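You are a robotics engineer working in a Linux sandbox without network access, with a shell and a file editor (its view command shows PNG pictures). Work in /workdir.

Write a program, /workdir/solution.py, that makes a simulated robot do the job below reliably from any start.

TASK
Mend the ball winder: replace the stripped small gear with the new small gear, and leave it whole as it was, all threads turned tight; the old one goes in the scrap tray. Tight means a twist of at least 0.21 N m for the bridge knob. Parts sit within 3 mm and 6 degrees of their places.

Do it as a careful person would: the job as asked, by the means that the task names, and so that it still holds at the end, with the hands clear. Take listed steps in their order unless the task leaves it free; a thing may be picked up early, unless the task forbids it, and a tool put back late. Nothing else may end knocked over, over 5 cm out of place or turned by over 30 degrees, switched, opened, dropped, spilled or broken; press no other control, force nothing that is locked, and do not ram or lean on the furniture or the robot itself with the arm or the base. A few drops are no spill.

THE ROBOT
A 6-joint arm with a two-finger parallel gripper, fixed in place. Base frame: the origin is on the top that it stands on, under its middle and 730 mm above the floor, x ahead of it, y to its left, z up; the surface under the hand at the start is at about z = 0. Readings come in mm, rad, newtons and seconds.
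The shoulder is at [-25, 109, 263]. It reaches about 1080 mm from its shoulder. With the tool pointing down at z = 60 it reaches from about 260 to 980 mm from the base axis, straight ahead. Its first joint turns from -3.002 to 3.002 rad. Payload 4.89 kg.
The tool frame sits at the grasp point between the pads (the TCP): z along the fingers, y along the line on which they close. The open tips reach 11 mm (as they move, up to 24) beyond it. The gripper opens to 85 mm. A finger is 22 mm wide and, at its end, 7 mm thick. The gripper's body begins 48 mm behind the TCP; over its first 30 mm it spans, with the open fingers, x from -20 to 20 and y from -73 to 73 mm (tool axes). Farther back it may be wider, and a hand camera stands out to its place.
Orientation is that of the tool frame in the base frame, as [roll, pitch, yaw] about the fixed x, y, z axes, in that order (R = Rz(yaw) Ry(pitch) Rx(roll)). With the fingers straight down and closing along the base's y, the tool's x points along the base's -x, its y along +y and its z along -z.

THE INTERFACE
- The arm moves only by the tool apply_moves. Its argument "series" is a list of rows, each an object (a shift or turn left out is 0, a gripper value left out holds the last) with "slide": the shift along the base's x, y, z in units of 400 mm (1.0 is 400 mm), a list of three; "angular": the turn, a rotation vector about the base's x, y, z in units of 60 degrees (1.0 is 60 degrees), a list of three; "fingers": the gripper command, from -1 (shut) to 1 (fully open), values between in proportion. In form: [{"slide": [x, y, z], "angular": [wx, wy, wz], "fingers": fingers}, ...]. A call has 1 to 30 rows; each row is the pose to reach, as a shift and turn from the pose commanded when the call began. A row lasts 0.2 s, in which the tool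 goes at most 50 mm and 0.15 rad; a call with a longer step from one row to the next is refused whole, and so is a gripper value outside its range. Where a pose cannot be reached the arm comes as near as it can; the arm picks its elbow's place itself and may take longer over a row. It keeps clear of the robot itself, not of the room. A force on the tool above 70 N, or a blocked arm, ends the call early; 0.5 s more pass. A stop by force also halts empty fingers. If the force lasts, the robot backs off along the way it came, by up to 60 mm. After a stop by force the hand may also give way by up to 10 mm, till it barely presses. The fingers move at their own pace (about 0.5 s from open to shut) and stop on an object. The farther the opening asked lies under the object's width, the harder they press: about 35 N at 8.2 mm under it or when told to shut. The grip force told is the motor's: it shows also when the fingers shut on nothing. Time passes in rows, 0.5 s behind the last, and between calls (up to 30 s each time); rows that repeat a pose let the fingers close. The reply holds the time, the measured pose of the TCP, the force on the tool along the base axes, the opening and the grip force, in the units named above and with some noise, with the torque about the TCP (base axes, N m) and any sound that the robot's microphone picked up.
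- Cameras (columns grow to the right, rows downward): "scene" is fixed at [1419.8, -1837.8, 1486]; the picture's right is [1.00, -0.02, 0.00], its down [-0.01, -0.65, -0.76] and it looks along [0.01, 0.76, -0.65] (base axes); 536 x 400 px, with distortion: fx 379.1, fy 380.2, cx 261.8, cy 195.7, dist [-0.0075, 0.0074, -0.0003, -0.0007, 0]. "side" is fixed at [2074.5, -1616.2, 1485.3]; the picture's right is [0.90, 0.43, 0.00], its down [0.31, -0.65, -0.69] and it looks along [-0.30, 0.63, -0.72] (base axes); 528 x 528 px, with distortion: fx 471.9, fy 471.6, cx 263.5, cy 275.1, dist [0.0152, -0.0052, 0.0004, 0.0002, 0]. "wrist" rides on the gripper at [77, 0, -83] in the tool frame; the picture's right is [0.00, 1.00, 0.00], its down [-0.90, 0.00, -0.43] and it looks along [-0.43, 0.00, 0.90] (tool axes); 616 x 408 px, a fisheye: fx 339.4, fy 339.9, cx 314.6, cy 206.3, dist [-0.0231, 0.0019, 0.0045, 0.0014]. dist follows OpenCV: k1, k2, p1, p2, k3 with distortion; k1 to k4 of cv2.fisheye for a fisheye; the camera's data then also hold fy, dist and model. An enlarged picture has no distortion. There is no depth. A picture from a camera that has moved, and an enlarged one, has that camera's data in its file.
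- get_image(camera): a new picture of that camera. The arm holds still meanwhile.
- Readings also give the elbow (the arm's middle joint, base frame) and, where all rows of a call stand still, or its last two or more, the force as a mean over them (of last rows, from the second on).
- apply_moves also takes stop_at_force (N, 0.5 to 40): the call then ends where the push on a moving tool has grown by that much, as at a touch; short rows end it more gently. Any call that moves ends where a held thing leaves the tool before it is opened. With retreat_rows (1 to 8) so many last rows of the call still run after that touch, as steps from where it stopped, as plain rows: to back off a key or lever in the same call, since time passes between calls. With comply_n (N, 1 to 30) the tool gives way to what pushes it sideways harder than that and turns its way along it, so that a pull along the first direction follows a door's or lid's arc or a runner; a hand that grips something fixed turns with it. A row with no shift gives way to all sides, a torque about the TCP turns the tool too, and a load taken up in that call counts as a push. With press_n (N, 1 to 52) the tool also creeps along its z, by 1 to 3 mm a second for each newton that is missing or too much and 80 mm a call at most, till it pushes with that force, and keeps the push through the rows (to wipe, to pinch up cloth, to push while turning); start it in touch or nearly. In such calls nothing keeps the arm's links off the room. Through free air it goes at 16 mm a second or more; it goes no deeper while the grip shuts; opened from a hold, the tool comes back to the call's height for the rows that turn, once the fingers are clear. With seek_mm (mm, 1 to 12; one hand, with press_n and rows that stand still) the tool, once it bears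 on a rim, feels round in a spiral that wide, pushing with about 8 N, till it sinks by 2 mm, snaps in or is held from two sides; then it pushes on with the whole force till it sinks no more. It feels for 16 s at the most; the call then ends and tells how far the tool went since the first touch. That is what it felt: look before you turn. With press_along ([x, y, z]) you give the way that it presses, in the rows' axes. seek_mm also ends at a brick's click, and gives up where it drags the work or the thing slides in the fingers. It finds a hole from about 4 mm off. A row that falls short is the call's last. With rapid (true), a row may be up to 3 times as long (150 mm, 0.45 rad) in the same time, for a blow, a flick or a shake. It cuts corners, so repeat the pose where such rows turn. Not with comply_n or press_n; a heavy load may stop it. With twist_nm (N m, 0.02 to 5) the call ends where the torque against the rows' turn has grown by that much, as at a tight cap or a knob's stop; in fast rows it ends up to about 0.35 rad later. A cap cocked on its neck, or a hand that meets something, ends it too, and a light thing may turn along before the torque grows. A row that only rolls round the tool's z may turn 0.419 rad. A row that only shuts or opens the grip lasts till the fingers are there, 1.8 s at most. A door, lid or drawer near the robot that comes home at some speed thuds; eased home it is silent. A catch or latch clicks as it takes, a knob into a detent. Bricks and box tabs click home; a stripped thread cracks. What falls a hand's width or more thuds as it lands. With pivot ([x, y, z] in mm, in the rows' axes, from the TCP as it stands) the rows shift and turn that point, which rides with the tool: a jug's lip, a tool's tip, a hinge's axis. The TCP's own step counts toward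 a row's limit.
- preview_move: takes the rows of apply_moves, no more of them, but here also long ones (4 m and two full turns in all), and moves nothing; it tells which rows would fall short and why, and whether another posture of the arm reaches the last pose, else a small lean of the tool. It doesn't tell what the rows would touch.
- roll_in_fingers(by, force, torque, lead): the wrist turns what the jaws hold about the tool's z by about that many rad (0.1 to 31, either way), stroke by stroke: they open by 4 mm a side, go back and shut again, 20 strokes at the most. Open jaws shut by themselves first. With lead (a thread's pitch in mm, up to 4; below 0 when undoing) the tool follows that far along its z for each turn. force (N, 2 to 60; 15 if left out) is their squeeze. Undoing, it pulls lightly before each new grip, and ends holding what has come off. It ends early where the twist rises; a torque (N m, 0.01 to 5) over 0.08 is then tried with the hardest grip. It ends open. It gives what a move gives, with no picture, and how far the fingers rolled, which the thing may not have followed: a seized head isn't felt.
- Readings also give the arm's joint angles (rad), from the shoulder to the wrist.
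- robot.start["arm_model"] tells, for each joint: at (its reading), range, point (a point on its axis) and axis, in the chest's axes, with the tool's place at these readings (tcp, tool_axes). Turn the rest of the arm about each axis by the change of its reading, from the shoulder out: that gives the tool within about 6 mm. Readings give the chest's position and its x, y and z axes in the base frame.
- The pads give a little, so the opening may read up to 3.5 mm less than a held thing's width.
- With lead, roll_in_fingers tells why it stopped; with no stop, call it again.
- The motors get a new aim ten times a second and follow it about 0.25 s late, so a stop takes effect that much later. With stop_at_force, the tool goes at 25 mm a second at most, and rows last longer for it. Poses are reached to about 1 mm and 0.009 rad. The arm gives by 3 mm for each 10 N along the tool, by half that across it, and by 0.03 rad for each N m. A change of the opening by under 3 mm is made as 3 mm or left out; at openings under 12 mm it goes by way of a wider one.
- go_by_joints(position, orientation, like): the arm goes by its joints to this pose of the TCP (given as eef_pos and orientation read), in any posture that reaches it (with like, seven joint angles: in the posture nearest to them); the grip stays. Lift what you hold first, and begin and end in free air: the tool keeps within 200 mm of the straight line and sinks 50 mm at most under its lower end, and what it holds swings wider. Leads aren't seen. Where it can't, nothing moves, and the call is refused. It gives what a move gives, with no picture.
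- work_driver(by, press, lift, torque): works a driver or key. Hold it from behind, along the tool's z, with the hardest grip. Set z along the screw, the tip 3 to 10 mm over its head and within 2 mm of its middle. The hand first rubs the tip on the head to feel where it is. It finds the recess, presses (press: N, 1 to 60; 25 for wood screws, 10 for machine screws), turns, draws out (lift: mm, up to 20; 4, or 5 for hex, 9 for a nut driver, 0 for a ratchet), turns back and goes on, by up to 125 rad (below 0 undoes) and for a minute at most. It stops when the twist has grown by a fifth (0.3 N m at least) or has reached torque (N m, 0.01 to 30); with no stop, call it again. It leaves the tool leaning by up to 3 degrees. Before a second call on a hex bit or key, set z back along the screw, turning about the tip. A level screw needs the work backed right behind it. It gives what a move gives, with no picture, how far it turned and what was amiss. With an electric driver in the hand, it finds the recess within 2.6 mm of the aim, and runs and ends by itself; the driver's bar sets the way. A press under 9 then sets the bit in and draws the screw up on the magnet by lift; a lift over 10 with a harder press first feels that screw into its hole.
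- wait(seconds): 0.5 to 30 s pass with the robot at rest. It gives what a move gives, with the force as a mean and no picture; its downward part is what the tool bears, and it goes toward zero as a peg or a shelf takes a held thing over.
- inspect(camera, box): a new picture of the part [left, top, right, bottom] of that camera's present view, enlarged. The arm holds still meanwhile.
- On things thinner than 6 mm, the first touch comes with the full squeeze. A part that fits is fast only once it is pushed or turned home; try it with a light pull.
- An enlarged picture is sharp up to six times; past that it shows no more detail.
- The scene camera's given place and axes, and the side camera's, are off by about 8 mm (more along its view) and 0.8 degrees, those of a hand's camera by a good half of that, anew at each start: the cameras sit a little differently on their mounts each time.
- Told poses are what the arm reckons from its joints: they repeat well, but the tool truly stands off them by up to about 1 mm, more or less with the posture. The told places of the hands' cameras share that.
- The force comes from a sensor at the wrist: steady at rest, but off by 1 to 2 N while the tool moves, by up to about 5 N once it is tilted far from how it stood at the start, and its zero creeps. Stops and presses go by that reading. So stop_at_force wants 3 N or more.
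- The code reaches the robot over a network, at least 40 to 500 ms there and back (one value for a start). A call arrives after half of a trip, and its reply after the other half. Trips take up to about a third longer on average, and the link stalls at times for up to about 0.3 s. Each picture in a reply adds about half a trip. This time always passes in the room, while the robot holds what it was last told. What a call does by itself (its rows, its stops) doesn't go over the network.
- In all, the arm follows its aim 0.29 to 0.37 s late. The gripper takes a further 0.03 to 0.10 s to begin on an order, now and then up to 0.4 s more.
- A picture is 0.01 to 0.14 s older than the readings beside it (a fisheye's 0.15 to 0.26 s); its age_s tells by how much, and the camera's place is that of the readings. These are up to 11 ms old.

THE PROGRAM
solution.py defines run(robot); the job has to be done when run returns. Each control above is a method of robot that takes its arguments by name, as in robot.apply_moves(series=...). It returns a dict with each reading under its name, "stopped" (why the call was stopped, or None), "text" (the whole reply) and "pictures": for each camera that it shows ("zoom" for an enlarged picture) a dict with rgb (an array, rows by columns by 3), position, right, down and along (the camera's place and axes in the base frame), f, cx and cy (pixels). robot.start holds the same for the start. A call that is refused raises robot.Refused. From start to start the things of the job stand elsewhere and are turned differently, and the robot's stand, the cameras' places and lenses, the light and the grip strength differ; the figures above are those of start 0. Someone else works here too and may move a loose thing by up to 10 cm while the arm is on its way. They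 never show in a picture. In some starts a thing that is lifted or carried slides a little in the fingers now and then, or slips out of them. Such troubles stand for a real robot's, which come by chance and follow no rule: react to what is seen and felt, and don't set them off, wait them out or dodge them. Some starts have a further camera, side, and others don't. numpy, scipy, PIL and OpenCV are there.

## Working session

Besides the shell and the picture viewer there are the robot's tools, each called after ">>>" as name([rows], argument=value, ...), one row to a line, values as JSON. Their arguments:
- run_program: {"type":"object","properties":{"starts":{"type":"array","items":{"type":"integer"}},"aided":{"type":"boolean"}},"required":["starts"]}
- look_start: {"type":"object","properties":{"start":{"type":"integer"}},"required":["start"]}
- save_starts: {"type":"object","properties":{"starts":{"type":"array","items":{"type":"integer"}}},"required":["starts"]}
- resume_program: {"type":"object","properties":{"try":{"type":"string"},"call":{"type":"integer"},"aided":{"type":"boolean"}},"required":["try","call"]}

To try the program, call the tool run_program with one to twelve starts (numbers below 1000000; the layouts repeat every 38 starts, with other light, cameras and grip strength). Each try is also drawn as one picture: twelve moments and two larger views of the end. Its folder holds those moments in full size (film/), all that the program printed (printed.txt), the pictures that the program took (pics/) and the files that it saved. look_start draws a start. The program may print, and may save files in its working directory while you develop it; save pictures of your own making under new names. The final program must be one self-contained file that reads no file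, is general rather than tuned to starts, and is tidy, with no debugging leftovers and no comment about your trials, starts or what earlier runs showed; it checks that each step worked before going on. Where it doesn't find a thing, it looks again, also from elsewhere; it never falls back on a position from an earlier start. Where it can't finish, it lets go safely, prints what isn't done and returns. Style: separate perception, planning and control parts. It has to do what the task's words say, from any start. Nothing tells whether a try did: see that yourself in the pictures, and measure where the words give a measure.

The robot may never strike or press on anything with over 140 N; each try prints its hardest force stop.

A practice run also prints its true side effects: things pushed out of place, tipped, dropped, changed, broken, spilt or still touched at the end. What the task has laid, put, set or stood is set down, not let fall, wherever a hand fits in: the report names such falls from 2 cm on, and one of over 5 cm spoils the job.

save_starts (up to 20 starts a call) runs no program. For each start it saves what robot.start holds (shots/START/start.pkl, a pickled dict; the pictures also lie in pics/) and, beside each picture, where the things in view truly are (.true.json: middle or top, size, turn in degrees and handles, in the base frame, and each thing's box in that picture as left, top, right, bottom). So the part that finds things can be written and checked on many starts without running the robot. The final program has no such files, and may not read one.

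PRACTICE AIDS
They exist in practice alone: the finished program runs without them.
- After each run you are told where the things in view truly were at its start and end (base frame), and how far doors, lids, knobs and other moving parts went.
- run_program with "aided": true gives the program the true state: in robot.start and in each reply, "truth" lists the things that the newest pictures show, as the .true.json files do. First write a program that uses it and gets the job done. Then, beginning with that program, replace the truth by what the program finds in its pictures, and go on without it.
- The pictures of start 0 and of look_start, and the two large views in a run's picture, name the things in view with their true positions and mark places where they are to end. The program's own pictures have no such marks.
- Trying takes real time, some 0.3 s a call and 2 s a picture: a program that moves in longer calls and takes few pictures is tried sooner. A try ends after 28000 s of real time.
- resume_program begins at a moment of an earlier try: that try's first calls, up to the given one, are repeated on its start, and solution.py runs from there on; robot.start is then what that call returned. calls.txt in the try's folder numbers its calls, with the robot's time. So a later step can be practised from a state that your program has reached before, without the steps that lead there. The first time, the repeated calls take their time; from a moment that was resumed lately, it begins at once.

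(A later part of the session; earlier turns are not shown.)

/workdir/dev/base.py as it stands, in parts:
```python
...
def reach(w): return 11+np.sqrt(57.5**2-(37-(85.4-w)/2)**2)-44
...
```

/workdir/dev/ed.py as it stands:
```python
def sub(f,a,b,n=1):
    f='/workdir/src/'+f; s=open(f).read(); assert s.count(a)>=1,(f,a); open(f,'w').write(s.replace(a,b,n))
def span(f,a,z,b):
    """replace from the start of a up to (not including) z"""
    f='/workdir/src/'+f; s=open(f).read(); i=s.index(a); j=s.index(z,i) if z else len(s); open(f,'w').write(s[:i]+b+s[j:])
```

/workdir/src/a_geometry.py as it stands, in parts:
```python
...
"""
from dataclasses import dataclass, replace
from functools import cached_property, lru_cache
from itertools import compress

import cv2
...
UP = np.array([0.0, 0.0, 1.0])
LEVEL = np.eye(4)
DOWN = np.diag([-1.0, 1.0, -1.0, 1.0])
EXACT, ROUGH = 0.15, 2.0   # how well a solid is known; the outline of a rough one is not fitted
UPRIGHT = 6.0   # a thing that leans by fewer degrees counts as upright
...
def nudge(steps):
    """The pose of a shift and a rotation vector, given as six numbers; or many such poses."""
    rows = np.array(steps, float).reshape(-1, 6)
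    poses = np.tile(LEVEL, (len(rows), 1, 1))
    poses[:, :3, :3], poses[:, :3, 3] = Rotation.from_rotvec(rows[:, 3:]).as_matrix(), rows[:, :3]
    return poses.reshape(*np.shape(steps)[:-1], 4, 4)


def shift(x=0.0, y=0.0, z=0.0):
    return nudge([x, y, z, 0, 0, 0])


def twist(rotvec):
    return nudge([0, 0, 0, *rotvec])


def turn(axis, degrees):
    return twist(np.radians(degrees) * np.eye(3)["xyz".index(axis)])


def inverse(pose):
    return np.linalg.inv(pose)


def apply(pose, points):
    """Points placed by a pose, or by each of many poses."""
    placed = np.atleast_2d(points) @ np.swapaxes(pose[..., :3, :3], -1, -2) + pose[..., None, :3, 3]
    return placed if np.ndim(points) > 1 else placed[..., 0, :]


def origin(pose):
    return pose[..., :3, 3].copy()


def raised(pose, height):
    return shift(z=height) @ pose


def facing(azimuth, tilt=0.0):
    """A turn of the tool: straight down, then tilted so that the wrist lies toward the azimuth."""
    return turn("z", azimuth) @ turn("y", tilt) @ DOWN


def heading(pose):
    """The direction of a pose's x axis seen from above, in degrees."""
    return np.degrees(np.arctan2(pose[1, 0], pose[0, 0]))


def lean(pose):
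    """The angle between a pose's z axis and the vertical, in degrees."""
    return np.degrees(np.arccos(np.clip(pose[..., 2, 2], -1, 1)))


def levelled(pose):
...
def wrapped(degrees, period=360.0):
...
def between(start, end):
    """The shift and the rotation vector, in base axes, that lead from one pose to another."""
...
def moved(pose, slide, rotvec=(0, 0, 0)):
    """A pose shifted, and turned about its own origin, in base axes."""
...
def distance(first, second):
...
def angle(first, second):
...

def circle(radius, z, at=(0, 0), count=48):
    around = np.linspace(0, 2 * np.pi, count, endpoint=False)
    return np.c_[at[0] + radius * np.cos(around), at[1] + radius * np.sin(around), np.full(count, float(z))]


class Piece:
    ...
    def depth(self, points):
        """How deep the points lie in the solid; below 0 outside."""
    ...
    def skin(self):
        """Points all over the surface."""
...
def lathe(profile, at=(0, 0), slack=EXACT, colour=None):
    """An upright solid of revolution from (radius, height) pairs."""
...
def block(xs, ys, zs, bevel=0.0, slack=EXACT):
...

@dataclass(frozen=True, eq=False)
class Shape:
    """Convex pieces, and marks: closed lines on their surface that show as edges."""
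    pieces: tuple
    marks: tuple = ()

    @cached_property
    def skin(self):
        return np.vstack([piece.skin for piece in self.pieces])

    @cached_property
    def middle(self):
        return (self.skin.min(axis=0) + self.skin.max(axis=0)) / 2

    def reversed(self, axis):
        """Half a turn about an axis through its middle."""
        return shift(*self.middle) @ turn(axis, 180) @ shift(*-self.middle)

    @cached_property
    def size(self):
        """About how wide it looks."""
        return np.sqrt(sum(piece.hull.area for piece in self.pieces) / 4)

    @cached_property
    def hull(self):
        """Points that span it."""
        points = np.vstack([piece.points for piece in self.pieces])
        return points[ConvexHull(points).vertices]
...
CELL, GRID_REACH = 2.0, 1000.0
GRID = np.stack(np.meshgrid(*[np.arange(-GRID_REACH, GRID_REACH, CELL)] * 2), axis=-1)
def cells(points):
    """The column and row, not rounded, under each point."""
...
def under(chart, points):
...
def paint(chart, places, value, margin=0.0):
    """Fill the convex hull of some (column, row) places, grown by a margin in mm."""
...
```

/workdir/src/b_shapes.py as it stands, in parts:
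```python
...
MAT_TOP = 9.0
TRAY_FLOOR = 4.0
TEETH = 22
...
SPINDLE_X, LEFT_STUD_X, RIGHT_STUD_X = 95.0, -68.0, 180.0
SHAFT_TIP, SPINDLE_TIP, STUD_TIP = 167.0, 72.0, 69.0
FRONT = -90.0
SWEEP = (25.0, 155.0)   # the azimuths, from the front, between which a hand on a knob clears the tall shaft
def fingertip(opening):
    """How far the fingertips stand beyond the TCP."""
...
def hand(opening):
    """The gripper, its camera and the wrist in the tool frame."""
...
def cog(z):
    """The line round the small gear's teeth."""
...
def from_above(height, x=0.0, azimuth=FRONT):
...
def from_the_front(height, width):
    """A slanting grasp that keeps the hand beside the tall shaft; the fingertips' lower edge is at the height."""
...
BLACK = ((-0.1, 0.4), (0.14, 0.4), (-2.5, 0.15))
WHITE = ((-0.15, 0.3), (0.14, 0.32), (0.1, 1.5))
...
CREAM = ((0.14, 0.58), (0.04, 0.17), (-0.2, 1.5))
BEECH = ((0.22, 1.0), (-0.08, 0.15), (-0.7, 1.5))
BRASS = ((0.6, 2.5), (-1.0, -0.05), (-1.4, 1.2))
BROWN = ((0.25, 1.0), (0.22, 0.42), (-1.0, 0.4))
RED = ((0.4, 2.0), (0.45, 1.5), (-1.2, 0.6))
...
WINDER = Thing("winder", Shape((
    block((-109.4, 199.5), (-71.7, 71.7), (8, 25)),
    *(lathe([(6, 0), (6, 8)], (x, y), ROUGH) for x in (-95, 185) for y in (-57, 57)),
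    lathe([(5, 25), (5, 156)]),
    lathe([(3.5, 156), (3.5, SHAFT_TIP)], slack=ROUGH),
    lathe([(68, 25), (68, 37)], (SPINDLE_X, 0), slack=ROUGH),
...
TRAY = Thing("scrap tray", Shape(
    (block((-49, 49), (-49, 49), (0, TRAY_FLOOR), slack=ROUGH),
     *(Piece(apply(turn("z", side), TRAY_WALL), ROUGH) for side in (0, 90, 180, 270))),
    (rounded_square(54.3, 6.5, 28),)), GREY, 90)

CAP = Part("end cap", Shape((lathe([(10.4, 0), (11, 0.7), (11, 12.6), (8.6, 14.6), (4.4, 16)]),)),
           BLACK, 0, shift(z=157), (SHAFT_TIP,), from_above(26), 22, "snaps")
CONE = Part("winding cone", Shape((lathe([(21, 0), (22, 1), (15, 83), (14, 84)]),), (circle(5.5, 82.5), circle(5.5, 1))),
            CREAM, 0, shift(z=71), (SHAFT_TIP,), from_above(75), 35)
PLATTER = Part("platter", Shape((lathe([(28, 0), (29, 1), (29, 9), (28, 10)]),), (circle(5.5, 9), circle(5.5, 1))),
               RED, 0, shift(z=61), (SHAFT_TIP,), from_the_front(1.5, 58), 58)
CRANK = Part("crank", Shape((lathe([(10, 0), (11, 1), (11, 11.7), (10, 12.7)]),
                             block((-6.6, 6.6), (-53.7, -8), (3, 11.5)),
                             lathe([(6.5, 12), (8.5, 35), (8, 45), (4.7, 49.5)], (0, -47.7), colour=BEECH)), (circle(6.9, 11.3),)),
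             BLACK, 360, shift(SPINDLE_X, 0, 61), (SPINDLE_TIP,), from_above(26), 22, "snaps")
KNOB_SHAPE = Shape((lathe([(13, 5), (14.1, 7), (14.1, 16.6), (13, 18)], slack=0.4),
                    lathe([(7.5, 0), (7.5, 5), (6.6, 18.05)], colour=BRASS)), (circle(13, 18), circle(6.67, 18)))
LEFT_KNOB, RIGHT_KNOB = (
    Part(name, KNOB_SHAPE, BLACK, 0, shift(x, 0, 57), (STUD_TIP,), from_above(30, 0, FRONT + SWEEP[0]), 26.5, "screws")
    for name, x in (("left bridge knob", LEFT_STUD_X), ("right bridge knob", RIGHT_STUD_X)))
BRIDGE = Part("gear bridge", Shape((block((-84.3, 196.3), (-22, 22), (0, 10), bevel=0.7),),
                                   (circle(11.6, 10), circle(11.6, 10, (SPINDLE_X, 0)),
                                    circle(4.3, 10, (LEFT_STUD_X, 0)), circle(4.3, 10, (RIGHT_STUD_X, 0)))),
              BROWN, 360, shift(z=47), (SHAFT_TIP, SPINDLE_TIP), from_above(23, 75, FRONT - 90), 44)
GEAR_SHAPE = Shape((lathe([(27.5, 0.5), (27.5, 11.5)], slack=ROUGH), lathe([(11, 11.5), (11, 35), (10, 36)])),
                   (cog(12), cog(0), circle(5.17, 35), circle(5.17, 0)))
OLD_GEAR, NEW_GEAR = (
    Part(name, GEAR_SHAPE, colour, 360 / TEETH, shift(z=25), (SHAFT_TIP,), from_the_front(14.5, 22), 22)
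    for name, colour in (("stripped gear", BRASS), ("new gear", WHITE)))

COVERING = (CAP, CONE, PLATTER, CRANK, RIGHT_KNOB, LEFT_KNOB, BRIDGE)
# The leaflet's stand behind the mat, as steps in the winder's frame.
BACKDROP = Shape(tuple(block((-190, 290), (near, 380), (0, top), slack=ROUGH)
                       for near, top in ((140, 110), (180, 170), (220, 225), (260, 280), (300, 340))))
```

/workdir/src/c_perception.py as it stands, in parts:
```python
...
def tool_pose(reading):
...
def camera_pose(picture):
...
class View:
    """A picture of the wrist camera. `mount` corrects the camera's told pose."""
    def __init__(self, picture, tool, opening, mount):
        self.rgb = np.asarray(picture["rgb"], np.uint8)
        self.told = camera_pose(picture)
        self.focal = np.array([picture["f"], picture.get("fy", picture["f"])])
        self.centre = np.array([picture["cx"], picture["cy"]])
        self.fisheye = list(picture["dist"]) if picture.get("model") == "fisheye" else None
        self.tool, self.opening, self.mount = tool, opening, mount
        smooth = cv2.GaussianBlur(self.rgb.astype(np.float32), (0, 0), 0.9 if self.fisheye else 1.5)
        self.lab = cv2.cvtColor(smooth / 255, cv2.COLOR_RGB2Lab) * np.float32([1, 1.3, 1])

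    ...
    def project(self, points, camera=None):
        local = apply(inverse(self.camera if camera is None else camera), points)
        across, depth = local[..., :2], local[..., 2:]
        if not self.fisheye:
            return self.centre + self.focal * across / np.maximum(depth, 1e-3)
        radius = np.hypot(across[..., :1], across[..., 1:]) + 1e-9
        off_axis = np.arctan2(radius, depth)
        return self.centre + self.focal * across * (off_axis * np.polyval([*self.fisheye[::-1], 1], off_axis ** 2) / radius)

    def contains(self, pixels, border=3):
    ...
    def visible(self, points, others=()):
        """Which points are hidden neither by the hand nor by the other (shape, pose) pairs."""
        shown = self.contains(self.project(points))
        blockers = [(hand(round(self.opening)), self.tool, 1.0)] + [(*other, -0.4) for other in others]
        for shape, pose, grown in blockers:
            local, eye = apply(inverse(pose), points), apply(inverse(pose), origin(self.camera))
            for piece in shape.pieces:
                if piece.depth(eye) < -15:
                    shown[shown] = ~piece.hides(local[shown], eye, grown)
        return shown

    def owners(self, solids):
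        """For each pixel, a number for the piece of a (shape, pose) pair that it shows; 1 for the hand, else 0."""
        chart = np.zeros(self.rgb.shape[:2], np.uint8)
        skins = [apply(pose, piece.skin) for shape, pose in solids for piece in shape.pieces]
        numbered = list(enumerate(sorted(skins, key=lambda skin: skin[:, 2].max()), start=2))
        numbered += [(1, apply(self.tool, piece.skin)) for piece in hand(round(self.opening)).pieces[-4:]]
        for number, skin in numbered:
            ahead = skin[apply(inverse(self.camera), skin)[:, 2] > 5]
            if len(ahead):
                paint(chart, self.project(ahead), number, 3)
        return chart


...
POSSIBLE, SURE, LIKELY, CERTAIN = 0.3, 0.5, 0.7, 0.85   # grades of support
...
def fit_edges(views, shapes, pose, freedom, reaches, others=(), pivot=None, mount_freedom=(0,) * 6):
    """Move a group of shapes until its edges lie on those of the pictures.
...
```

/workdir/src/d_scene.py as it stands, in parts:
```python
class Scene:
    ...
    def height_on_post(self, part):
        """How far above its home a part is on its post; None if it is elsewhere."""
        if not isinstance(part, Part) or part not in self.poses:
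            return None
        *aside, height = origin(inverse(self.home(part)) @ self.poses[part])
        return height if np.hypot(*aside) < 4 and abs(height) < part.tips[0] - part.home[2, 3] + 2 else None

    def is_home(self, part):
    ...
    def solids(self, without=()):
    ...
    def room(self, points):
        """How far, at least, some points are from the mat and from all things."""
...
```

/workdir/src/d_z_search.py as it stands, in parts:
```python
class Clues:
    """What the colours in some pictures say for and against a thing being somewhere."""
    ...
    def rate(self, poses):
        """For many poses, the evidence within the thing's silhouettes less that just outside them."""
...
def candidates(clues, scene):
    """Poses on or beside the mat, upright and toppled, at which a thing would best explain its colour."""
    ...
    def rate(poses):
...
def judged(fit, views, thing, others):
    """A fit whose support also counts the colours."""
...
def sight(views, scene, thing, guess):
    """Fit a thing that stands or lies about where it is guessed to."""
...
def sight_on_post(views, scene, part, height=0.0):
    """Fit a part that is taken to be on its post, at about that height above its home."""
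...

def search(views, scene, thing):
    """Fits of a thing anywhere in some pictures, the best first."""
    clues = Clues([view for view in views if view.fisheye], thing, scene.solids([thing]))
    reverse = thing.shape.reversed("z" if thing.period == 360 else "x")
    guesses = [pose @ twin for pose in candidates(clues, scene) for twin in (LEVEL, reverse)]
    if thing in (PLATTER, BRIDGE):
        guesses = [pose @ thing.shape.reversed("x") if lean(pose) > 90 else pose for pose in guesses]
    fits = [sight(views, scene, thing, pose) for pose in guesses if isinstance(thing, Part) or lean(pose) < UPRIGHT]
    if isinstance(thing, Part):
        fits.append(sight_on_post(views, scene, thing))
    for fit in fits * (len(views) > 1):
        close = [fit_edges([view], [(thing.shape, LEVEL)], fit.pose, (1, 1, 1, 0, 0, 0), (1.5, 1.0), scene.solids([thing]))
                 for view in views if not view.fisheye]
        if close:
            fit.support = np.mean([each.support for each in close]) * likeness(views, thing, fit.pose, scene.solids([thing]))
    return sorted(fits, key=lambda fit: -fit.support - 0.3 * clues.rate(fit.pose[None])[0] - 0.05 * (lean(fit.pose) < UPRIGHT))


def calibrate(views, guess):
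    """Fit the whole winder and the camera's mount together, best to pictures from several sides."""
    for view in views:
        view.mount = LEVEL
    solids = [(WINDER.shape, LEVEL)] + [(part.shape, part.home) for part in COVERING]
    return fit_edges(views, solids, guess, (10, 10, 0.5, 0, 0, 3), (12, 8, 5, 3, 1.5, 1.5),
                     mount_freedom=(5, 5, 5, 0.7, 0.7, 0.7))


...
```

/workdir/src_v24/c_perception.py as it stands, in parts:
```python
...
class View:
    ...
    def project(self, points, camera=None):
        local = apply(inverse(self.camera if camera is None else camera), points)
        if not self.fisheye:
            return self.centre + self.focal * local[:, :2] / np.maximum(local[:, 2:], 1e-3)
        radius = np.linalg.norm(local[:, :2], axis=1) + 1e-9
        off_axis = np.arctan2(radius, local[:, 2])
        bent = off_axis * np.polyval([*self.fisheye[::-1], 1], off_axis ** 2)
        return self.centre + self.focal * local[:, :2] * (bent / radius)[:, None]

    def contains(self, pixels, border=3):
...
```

View /tmp/m.png

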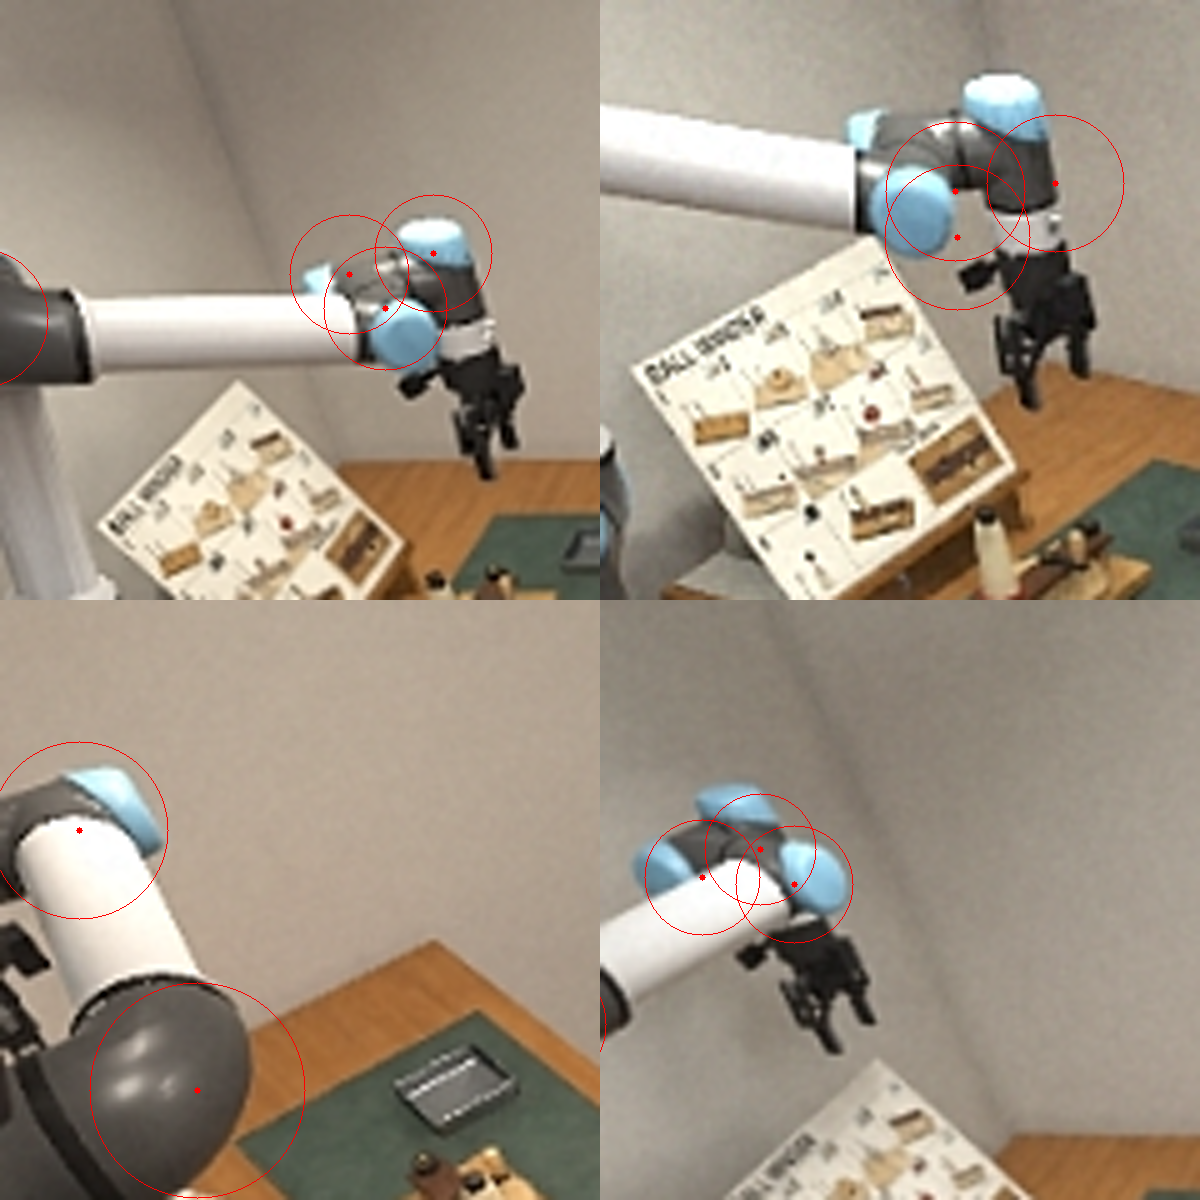

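```bash
cd /workdir; python3 - <<'E'
exec(open('dev/ed.py').read())
# ---- geometry / shapes
sub('a_geometry.py','''from dataclasses import dataclass, replace
from functools import cached_property, lru_cache
from itertools import compress
''','''from contextlib import suppress
from dataclasses import dataclass, replace
from functools import cached_property, lru_cache
from itertools import compress, product
''')
sub('a_geometry.py','''def heading(pose):
    """The direction of a pose's x axis seen from above, in degrees."""
    return np.degrees(np.arctan2(pose[1, 0], pose[0, 0]))
''','''def heading(pose, axis="x"):
    """The direction of one of a pose's axes seen from above, in degrees."""
    x, y = pose[:2, "xyz".index(axis)]
    return np.degrees(np.arctan2(y, x))
''')
sub('a_geometry.py','''def circle(radius''','''def alike(first, second, mm, degrees):
    return distance(first, second) < mm and angle(first, second) < degrees


def circle(radius''')
span('b_shapes.py','@dataclass(frozen=True, eq=False)\nclass Thing','GREEN =','''@dataclass(frozen=True, eq=False)
class Thing:
    name: str
    shape: Shape
    colour: tuple   # bounds on warmth, pinkness and brightness; see View.colours
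    period: float   # the turn in degrees after which it looks the same; 0 if it is round

    @property
    def colours(self):
        return [piece.colour or self.colour for piece in self.shape.pieces]

    def middle(self, pose):
        return apply(pose, self.shape.middle)


@dataclass(frozen=True, eq=False)
class Part(Thing):
    home: np.ndarray    # its pose in the winder
    tips: tuple         # the heights in the winder of the tips of the posts that it goes on
    grasp: np.ndarray   # the tool's usual pose in the part's frame
    width: float        # between the pads at that grasp
    handles: tuple      # x, y, z and width of the places where it can be pinched when it lies otherwise
    joint: str = "slides"   # or "snaps", or "screws"
    lying: float = 90.0     # its lean when it lies on its side


''')
span('b_shapes.py','CAP = Part(','COVERING =','''CAP = Part(
    "end cap", Shape((lathe([(10.4, 0), (11, 0.7), (11, 12.6), (8.6, 14.6), (4.4, 16)]),)), BLACK, 0,
    shift(z=157), (SHAFT_TIP,), from_above(26), 22, ((0, 0, 9, 22),), "snaps")
CONE = Part(
    "winding cone", Shape((lathe([(21, 0), (22, 1), (15, 83), (14, 84)]),), (circle(5.5, 82.5), circle(5.5, 1))),
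    CREAM, 0, shift(z=71), (SHAFT_TIP,), from_above(75), 35, ((0, 0, 55, 36),))
PLATTER = Part(
    "platter", Shape((lathe([(28, 0), (29, 1), (29, 9), (28, 10)]),), (circle(5.5, 9), circle(5.5, 1))), RED, 0,
    shift(z=61), (SHAFT_TIP,), from_the_front(1.5, 58), 58, ((0, 0, 7, 58),))
CRANK_SHAPE = Shape((
    lathe([(10, 0), (11, 1), (11, 11.7), (10, 12.7)]),
    block((-6.6, 6.6), (-53.7, -8), (3, 11.5)),
    lathe([(6.5, 12), (8.5, 35), (8, 45), (4.7, 49.5)], (0, -47.7), colour=BEECH),
), (circle(6.9, 11.3),))
CRANK = Part(
    "crank", CRANK_SHAPE, BLACK, 360,
    shift(SPINDLE_X, 0, 61), (SPINDLE_TIP,), from_above(26), 22, ((0, 0, 8, 22), (0, -47.7, 34, 17)), "snaps")
KNOB_SHAPE = Shape((
    lathe([(13, 5), (14.1, 7), (14.1, 16.6), (13, 18)], slack=0.4),
    lathe([(7.5, 0), (7.5, 5), (6.6, 18.05)], colour=BRASS),
), (circle(13, 18), circle(6.67, 18)))
LEFT_KNOB, RIGHT_KNOB = (
    Part(name, KNOB_SHAPE, BLACK, 0,
         shift(x, 0, 57), (STUD_TIP,), from_above(30, 0, FRONT + SWEEP[0]), 26.5, ((0, 0, 12, 26.5),), "screws")
    for name, x in (("left bridge knob", LEFT_STUD_X), ("right bridge knob", RIGHT_STUD_X)))
BRIDGE_SHAPE = Shape((block((-84.3, 196.3), (-22, 22), (0, 10), bevel=0.7),), (
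    *(circle(11.6, 10, (x, 0)) for x in (0, SPINDLE_X)),
    *(circle(4.3, 10, (x, 0)) for x in (LEFT_STUD_X, RIGHT_STUD_X))))
BRIDGE = Part(
    "gear bridge", BRIDGE_SHAPE, BROWN, 360, shift(z=47), (SHAFT_TIP, SPINDLE_TIP),
    from_above(23, 75, FRONT - 90), 44, tuple((x, 0, 7, 44) for x in (56, 20, 92, -16, 128)))
GEAR_SHAPE = Shape((
    lathe([(27.5, 0.5), (27.5, 11.5)], slack=ROUGH),
    lathe([(11, 11.5), (11, 35), (10, 36)]),
), (cog(12), cog(0), circle(5.17, 35), circle(5.17, 0)))
OLD_GEAR, NEW_GEAR = (
    Part(name, GEAR_SHAPE, colour, 360 / TEETH,
         shift(z=25), (SHAFT_TIP,), from_the_front(14.5, 22), 22, ((0, 0, 27, 22), (0, 0, 8, 57)), lying=127)
    for name, colour in (("stripped gear", BRASS), ("new gear", WHITE)))

''')
# ---- perception
sub('c_perception.py','''        self.tool, self.opening, self.mount = tool, opening, mount
''','''        self.tool, self.opening, self.mount = tool, opening, mount
        self.load = []   # the shape and pose of what the hand holds, once that is known
''')
sub('c_perception.py','''[(*other, -0.4) for other in others]''','''[(*other, -0.4) for other in (*others, *self.load)]''')
sub('c_perception.py','''        numbered += [(1, apply(self.tool, piece.skin)) for piece in hand(round(self.opening)).pieces[-4:]]
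''','''        numbered += [(1, apply(self.tool, piece.skin)) for piece in hand(round(self.opening)).pieces[-4:]]
        numbered += [(1, apply(pose, piece.skin)) for shape, pose in self.load for piece in shape.pieces]
''')
sub('c_perception.py','''        return self.centre + self.focal * across * (off_axis * np.polyval([*self.fisheye[::-1], 1], off_axis ** 2) / radius)
''','''        bent = off_axis * np.polyval([*self.fisheye[::-1], 1], off_axis ** 2)
        return self.centre + self.focal * across * (bent / radius)
''')
sub('d_scene.py','''        return height if np.hypot(*aside) < 4 and abs(height) < part.tips[0] - part.home[2, 3] + 2 else None
''','''        threaded = np.hypot(*aside) < 4 and lean(self.poses[part]) < UPRIGHT
        return height if threaded and -4 < height < part.tips[0] - part.home[2, 3] + 2 else None
''')
span('d_z_search.py','def search(views','def calibrate','''def sight_closely(fit, views, thing, others):
    """A fit with the support that it has in the enlarged pictures, each of which may be a little off by itself."""
    supports = [fit_edges([view], [(thing.shape, LEVEL)], fit.pose, (1, 1, 1, 0, 0, 0), (1.5, 1.0), others).support
                for view in views if not view.fisheye]
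    return judged(replace(fit, support=np.mean(supports)), views, thing, others) if supports else fit


def search(views, scene, thing):
    """Fits of a thing anywhere in some pictures, the best first."""
    others = scene.solids([thing])
    clues = Clues([view for view in views if view.fisheye], thing, others)
    reverse = thing.shape.reversed("z" if thing.period == 360 else "x")
    guesses = [pose @ twin for pose in candidates(clues, scene) for twin in (LEVEL, reverse)]
    if thing in (PLATTER, BRIDGE):   # alike on both faces
        guesses = [pose @ thing.shape.reversed("x") if lean(pose) > 90 else pose for pose in guesses]
    fits = [sight(views, scene, thing, pose) for pose in guesses if isinstance(thing, Part) or lean(pose) < UPRIGHT]
    if isinstance(thing, Part):
        fits += [sight_on_post(views, scene, thing, height) for height in (0, 5, 10)]
        taken = [part.middle(pose) for part, pose in scene.poses.items() if isinstance(part, Part) and part is not thing]
        fits = [fit for fit in fits if np.linalg.norm(taken - thing.middle(fit.pose), axis=1).min() > 12]

    def merit(fit):
        return fit.support + 0.3 * clues.rate(fit.pose[None])[0] + 0.05 * (lean(fit.pose) < UPRIGHT)

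    return sorted((sight_closely(fit, views, thing, others) for fit in fits), key=merit, reverse=True)


def stands(fit, views, scene, thing):
    """Whether a fit is good, with no clearly better one elsewhere in the pictures."""
    if not SURE < fit.support < CERTAIN or thing is WINDER:
        return fit.support > SURE
    return not any(rival.support > fit.support + 0.15 and not alike(rival.pose, fit.pose, 5, 360)
                   for rival in search(views, scene, thing)[:1])


''')
E
cat > src/e_planning.py <<'E'

# ======================================================================================
# Planning
# ======================================================================================

STANDOFF = 60.0    # the hand comes to a grasp, and leaves it, along its fingers from this far
HEADROOM = 15.0    # kept under the hand and its load on the way
LINK_ROOM = 75.0   # kept round the axes of the arm's links
STEADY = 25.0      # let go at a smaller lean, a part settles upright
TILTS = np.arange(-50, 71)   # those of the hand that are of use


class Trouble(Exception):
    """A step did not go as planned."""


class Kinematics:
    """The arm's joints, to tell which poses it takes up with ease."""

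    MOST_BACKWARD = -0.19   # rad; the upper arm is kept from leaning into the room behind
    WRIST = (0, 0, -242)    # where the last two axes meet, in the tool frame

    def __init__(self, start):
        model, chest = start["arm_model"], np.array(start["chest position"])
        real = np.any(model["axis"], axis=1)
        self.angles, self.limits, self.axes = (np.array(model[key])[real] for key in ("at", "range", "axis"))
        self.points = np.array(model["point"])[real] + chest
        self.tool = shift(*(chest + model["tcp"]))
        self.tool[:3, :3] = np.transpose(model["tool_axes"])

    def polar(self, pose):
        """A tool pose as radius, bearing and height about the first joint, and azimuth, tilt and roll."""
        x, y = pose[:2, 3] - self.points[0, :2]
        turns = Rotation.from_matrix((pose @ DOWN)[:3, :3]).as_euler("ZYX")
        return np.r_[np.hypot(x, y), np.arctan2(y, x), pose[2, 3], turns]

    def cartesian(self, polar):
        radius, bearing, height, *turns = polar
        place = self.points[0, :2] + radius * np.array([np.cos(bearing), np.sin(bearing)])
        return shift(*place, height) @ twist(Rotation.from_euler("ZYX", turns).as_rotvec()) @ DOWN

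    def forward(self, angles):
        """For many sets of joint angles: the tool's poses, the Jacobians, and a point on each joint's axis."""
        frames, axes, points = np.tile(LEVEL, (len(angles), 1, 1)), [], []
        for axis, point, turned in zip(self.axes, self.points, (angles - self.angles).T):
            axes.append(frames[:, :3, :3] @ axis)
            points.append(apply(frames, point))
            frames = frames @ shift(*point) @ nudge(np.outer(turned, [0, 0, 0, *axis])) @ shift(*-point)
        tools = frames @ self.tool
        columns = [np.c_[np.cross(axis, origin(tools) - point), 300 * axis] for axis, point in zip(axes, points)]
        return tools, np.stack(columns, axis=2), points

    def solve(self, poses, bend):
        """For each pose: whether it is within easy reach, the elbow bent by so much; and points along the links."""
        change = np.array([self.polar(pose) for pose in poses]) - self.polar(self.tool)
        angles, poses = np.tile(self.angles, (len(poses), 1)), np.array(poses)
        angles[:, 0] += change[:, 1]
        angles[:, 5] += change[:, 1] - change[:, 3]
        for _ in range(12):
            tools, jacobians, joints = self.forward(angles)
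            turns = Rotation.from_matrix(poses[:, :3, :3] @ tools[:, :3, :3].transpose(0, 2, 1)).as_rotvec()
            errors = np.c_[origin(poses) - origin(tools), 300 * turns]
            steps = (np.linalg.pinv(jacobians) @ errors[..., None])[..., 0]
            angles += steps / np.maximum(np.abs(steps).max(axis=1, keepdims=True) / 0.4, 1)
        inside = ((angles > self.limits[:, 0] + 0.05) & (angles < self.limits[:, 1] - 0.05)).all(axis=1)
        supple = (angles[:, 2] > bend) & (np.sin(angles[:, 4]) > 0.25) & (angles[:, 1] > self.MOST_BACKWARD)
        chain = [*joints[2:5], apply(poses, self.WRIST)]
        links = np.concatenate([np.linspace(*link, 8, axis=1) for link in zip(chain, chain[1:])], axis=1)
        return (np.abs(errors).max(axis=1) < 1) & inside & supple, links


def intrusion(relief, pose, points):
    """How deep some points reach into a relief; below 0 if they stay clear."""
    placed = apply(pose, points)
    return (under(relief, placed) - placed[:, 2]).max()


def taut(heights):
    """The lowest line without dips that stays above the heights."""
    stations = np.arange(len(heights))
    corners = np.vstack([np.c_[stations, heights], [(0, -1), (stations[-1], -1)]])
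    top = sorted(index for index in ConvexHull(corners).vertices if index < len(heights))
    return np.interp(stations, top, heights[top])


def standoff(tool):
    return tool @ shift(z=-STANDOFF)


def carried(tool, change):
    """A tool pose that goes along with a thing's small move, but turns only about the vertical."""
    slide, rotvec = between(tool, change @ tool)
    return moved(tool, slide, rotvec * UP)


def strain(tilts):
    """By how many degrees the hand tilts more than is comfortable."""
    return np.maximum(np.maximum(tilts - 56, -30 - tilts), 0)


TILTED = np.array([facing(0, tilt) for tilt in TILTS])


class Hold:
    """How a part sits between the pads: its pose in the tool frame, and its width there."""

    def __init__(self, part, pose, width):
        off = wrapped(heading(inverse(pose), "y") - heading(part.grasp, "y"))
        self.pose = pose @ turn("z", part.period * round(off / part.period) if part.period else off)
        self.part, self.width, self.opening = part, width, round(width + 14)

    @classmethod
    def usual(cls, part):
        return cls(part, inverse(part.grasp), part.width)

    def tool(self, place):
        """The tool's pose when the part is at a place."""
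        return place @ inverse(self.pose)

    @property
    def points(self):
        return apply(self.pose, self.part.shape.skin)

    @property
    def is_usual(self):
        """Whether the part can be put on its post as it is held."""
        mm, degrees = (2.5, 4) if self.part.joint == "screws" else (6, 7)
        slide, rotvec = between(self.part.grasp, self.tool(LEVEL))
        return np.linalg.norm(slide) < mm and (np.degrees(np.abs(rotvec)) < (degrees, degrees, 12)).all()

    @property
    def has_room(self):
        """Whether the open hand gets round the part without touching it."""
        return all(piece.depth(self.points + gap * UP).max() < -1
                   for piece in hand(self.opening).pieces for gap in (0, 15, 30))

    @cached_property
    def rest(self):
        """The part's pose when set down at the origin, upright if it can be and else lying; and a cost for that."""
        poses = TILTED @ self.pose
        foot = apply(poses, self.part.shape.hull)[..., 2].min(axis=1)
        fingers = apply(TILTED, hand(round(self.width)).hull)[..., 2].min(axis=1)
        upright = lean(poses) < STEADY
        costs = np.hypot(lean(poses) - self.part.lying * ~upright, strain(TILTS)) + 90 * ~upright
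        best = (costs + 1000 * (fingers < foot - 3)).argmin()
        x, y, _ = self.part.middle(poses[best])
        return shift(-x, -y, -min(foot[best], fingers[best])) @ poses[best], costs[best]

    def rest_at(self, azimuth):
        """The same pose, turned to have its x axis in that direction."""
        return turn("z", azimuth - heading(self.rest[0])) @ self.rest[0]


class Planner:
    YAWS = (0, -15, 15, -40, 40, -65, 65, -90, 90, -135, 135, 180)   # at which a part may be set down

    def __init__(self, start, scene):
        self.scene = scene
        self.arm = Kinematics(start)
        self.lens = inverse(tool_pose(start)) @ camera_pose(start["pictures"]["wrist"])

    @property
    def along(self):
        """The direction of the winder's x; till that is found, one that has the hand face ahead."""
        return heading(self.scene.poses[WINDER]) if WINDER in self.scene.poses else -FRONT

    def reaches(self, poses, bend=0.4):
        """For each pose, whether the arm takes it up with ease and has room there."""
        easy, links = self.arm.solve(poses, bend)
        return easy & (self.scene.room(links).min(axis=1) > LINK_ROOM)

    def can_work(self, tool, opening, relief):
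        """Whether the open hand has room at a pose, and the arm reaches it and the space over it."""
        return (max(intrusion(relief, pose, hand(opening).skin) for pose in (tool, standoff(tool))) < 1
                and self.reaches([tool, standoff(tool), raised(standoff(tool), 60)]).all())

    def route(self, start, goal, load):
        """A low arc from above the start to above the goal, on which the load's points stay clear."""
        count = int(max(distance(start, goal) / 8, angle(start, goal) / 2)) + 2
        relief, arch = self.scene.relief(HEADROOM), np.sin(np.linspace(0, np.pi, count))
        for rise, bulge in product((0, 70, 140), (0, 60, 120, -60)):
            polars = np.linspace(self.arm.polar(start), self.arm.polar(goal), count)
            polars[:, 0] += bulge * arch
            poses = [self.arm.cartesian(polar) for polar in polars]
            lifts = np.array([max(intrusion(relief, pose, load) + HEADROOM, 0) for pose in poses])
            path = [raised(pose, lift) for pose, lift in zip(poses, taut(lifts) + rise * np.sqrt(np.abs(arch)))]
            easy = self.reaches(path, bend=0.1)
            if easy[easy.argmax():].all():
                return path
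        raise Trouble("the arm finds no way there")

    # ---- Where to look from ----

    def viewpoint(self, target, span, azimuths=(0, -40, 40), tilts=(25, 10, 45)):
        """A tool pose from which a point shows above the fingers; None if none is within reach."""
        seen_at = apply(self.lens @ turn("x", 12), (0, 0, span))
        poses = [shift(*target) @ facing(self.along + FRONT + azimuth, tilt) @ shift(*-seen_at)
                 for azimuth in azimuths for tilt in tilts]
        return next(compress(poses, self.reaches(poses)), None)

    def lookouts(self):
        """Poses from which to search for the winder."""
        return [self.viewpoint(apply(turn("z", bearing), (560, 0, 0)), 510) for bearing in (65, 55, 45, 20, -5)]

    def overviews(self, places=((-170, -45), (250, -45))):
        """Poses from which the mat is seen; the places are in the winder's frame."""
        return [self.viewpoint(apply(self.scene.poses[WINDER], (x, y, 0)), 400) for x, y in places]

    def sides(self, target, span):
        """Poses from which a point is seen from several sides."""
        return [self.viewpoint(target, span, *turns) for turns in (
            ((70, 50, 30), (0, 15, 30)), ((-70, -50, -30), (0, 15, 30)), ((0,), (0, 10, 25)), ((0, 25, -25), (55, 45)))]

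    # ---- How to take a part ----

    def pinches(self, part):
        """The ways to take a part by its handles, first those from which it is best set upright."""
        pose, rated = self.scene.poses[part], []
        first, step = (heading(pose, "y"), 90) if part.period == 360 else (heading(pose, "z"), 15)
        for azimuth in first + np.arange(0, 360, step):
            askew = abs(facing(azimuth)[:3, 1] @ pose[:3, 2])
            for (*point, width), tilt, bite in product(part.handles * int(askew < 0.5), TILTS[::10], (9, 5)):
                tool = shift(*apply(pose, point)) @ facing(azimuth, tilt) @ shift(z=bite - fingertip(width))
                hold = Hold(part, inverse(tool) @ pose, width)
                awkward = strain(tilt) + 0.15 * abs(tilt) + 0.05 * abs(wrapped(azimuth - self.along - FRONT))
                rated.append((hold.rest[1] + awkward + 400 * askew - bite, tool, hold))
        return [(tool, width) for _, tool, hold in sorted(rated, key=lambda entry: entry[0])
                for width in [hold.width] if hold.has_room]

    def grasp(self, part):
        """The tool's pose at which to take a part, and the part's width there."""
        pose = self.scene.poses[part]
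        if self.scene.height_on_post(part) is not None:
            return pose @ part.grasp, part.width
        step = part.period or 15
        spins = sorted(step * np.arange(-int(179 / step), int(180 / step) + 1), key=abs)
        if part.period < 360:
            spins = np.add(spins, step * round(wrapped(self.along - heading(pose)) / step))
        usual = [(levelled(pose) @ turn("z", spin) @ part.grasp, part.width) for spin in spins]
        for grasps in (lambda: usual * int(lean(pose) < UPRIGHT), lambda: self.pinches(part)):
            grasps = grasps()
            for relief in (self.scene.relief(margin, without=[part]) for margin in (8, 2)):
                for tool, width in grasps:
                    if self.can_work(tool, round(width + 14), relief):
                        return tool, width
        raise Trouble("the hand has no room to take it")

    # ---- Where to set it down ----

    def place_in_tray(self, hold):
        floor = shift(*origin(self.scene.poses[TRAY]) + TRAY_FLOOR * UP)
        relief = np.maximum(self.scene.relief(8, without=[TRAY]), self.scene.relief())
        for yaw in self.YAWS:
            place = floor @ hold.rest_at(self.along + yaw)
            if self.can_work(hold.tool(place), hold.opening, relief):
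                return place
        raise Trouble("the hand cannot get to the scrap tray")

    def lanes(self):
        """The poses at which the hand is still to work beside the winder."""
        lanes, scrap = [self.scene.home(NEW_GEAR) @ NEW_GEAR.grasp], Hold.usual(OLD_GEAR)
        with suppress(Trouble):
            if self.scene.is_home(OLD_GEAR):
                lanes.append(scrap.tool(self.place_in_tray(scrap)))
                lanes.append(self.grasp(NEW_GEAR)[0])
        return lanes

    def parking(self, hold):
        """Where to set a part down, leaving room for the bulkier parts that are still to come off."""
        lanes, booked = self.lanes(), []
        for later in (BRIDGE, PLATTER):
            if self.scene.is_home(OLD_GEAR) and self.scene.is_home(later):
                booked.append((later.shape, self.free_spot(Hold.usual(later), booked, lanes)))
                lanes.append(booked[-1][1] @ later.grasp)
        return self.free_spot(hold, booked, lanes)

    def free_spot(self, hold, booked, lanes):
        """The free place on the mat nearest to a part's home; things there must stay under the lanes."""
        part, home = hold.part, hold.part.middle(self.scene.home(hold.part))
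        ceiling = np.full(GRID.shape[:2], np.inf, np.float32)
        pieces = [apply(tool, piece.points) for tool in lanes for piece in hand(50).pieces]
        for points in sorted(pieces, key=lambda points: -points[:, 2].min()):
            paint(ceiling, cells(points), points[:, 2].min(), 20)
        inland = cv2.distanceTransform(self.scene.mat, cv2.DIST_L2, 5) * CELL
        places = GRID[::6, ::6][self.scene.mat[::6, ::6] > 0]
        places = np.c_[places, np.full(len(places), MAT_TOP)]
        for spacing in (40, 28, 18, 10):
            relief, rated = self.scene.relief(spacing, extra=booked), []
            for yaw in self.YAWS:
                rest = hold.rest_at(self.along + yaw)
                points = places[:, None] + apply(rest, part.shape.skin[::3])
                free = ((under(relief, points) <= MAT_TOP) & (under(inland, points) > 0.8 * spacing)
                        & (under(ceiling, points) > points[..., 2] + 10)).all(axis=1)
                rated += [(np.linalg.norm(place - home) + 3 * abs(yaw), place, rest) for place in places[free]]
            rated.sort(key=lambda entry: entry[0])
            relief = self.scene.relief(spacing / 2, extra=booked)
            for first in range(0, len(rated), 200):
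                spots = np.array([shift(*place) @ rest for _, place, rest in rated[first:first + 200]])
                tools = hold.tool(spots)
                for spot in spots[self.reaches(tools) & self.reaches(raised(tools, 170))]:
                    if self.can_work(hold.tool(spot), hold.opening, relief):
                        return spot
        raise Trouble(f"there is no free place for the {part.name}")

E
```

```text
(no output)
```

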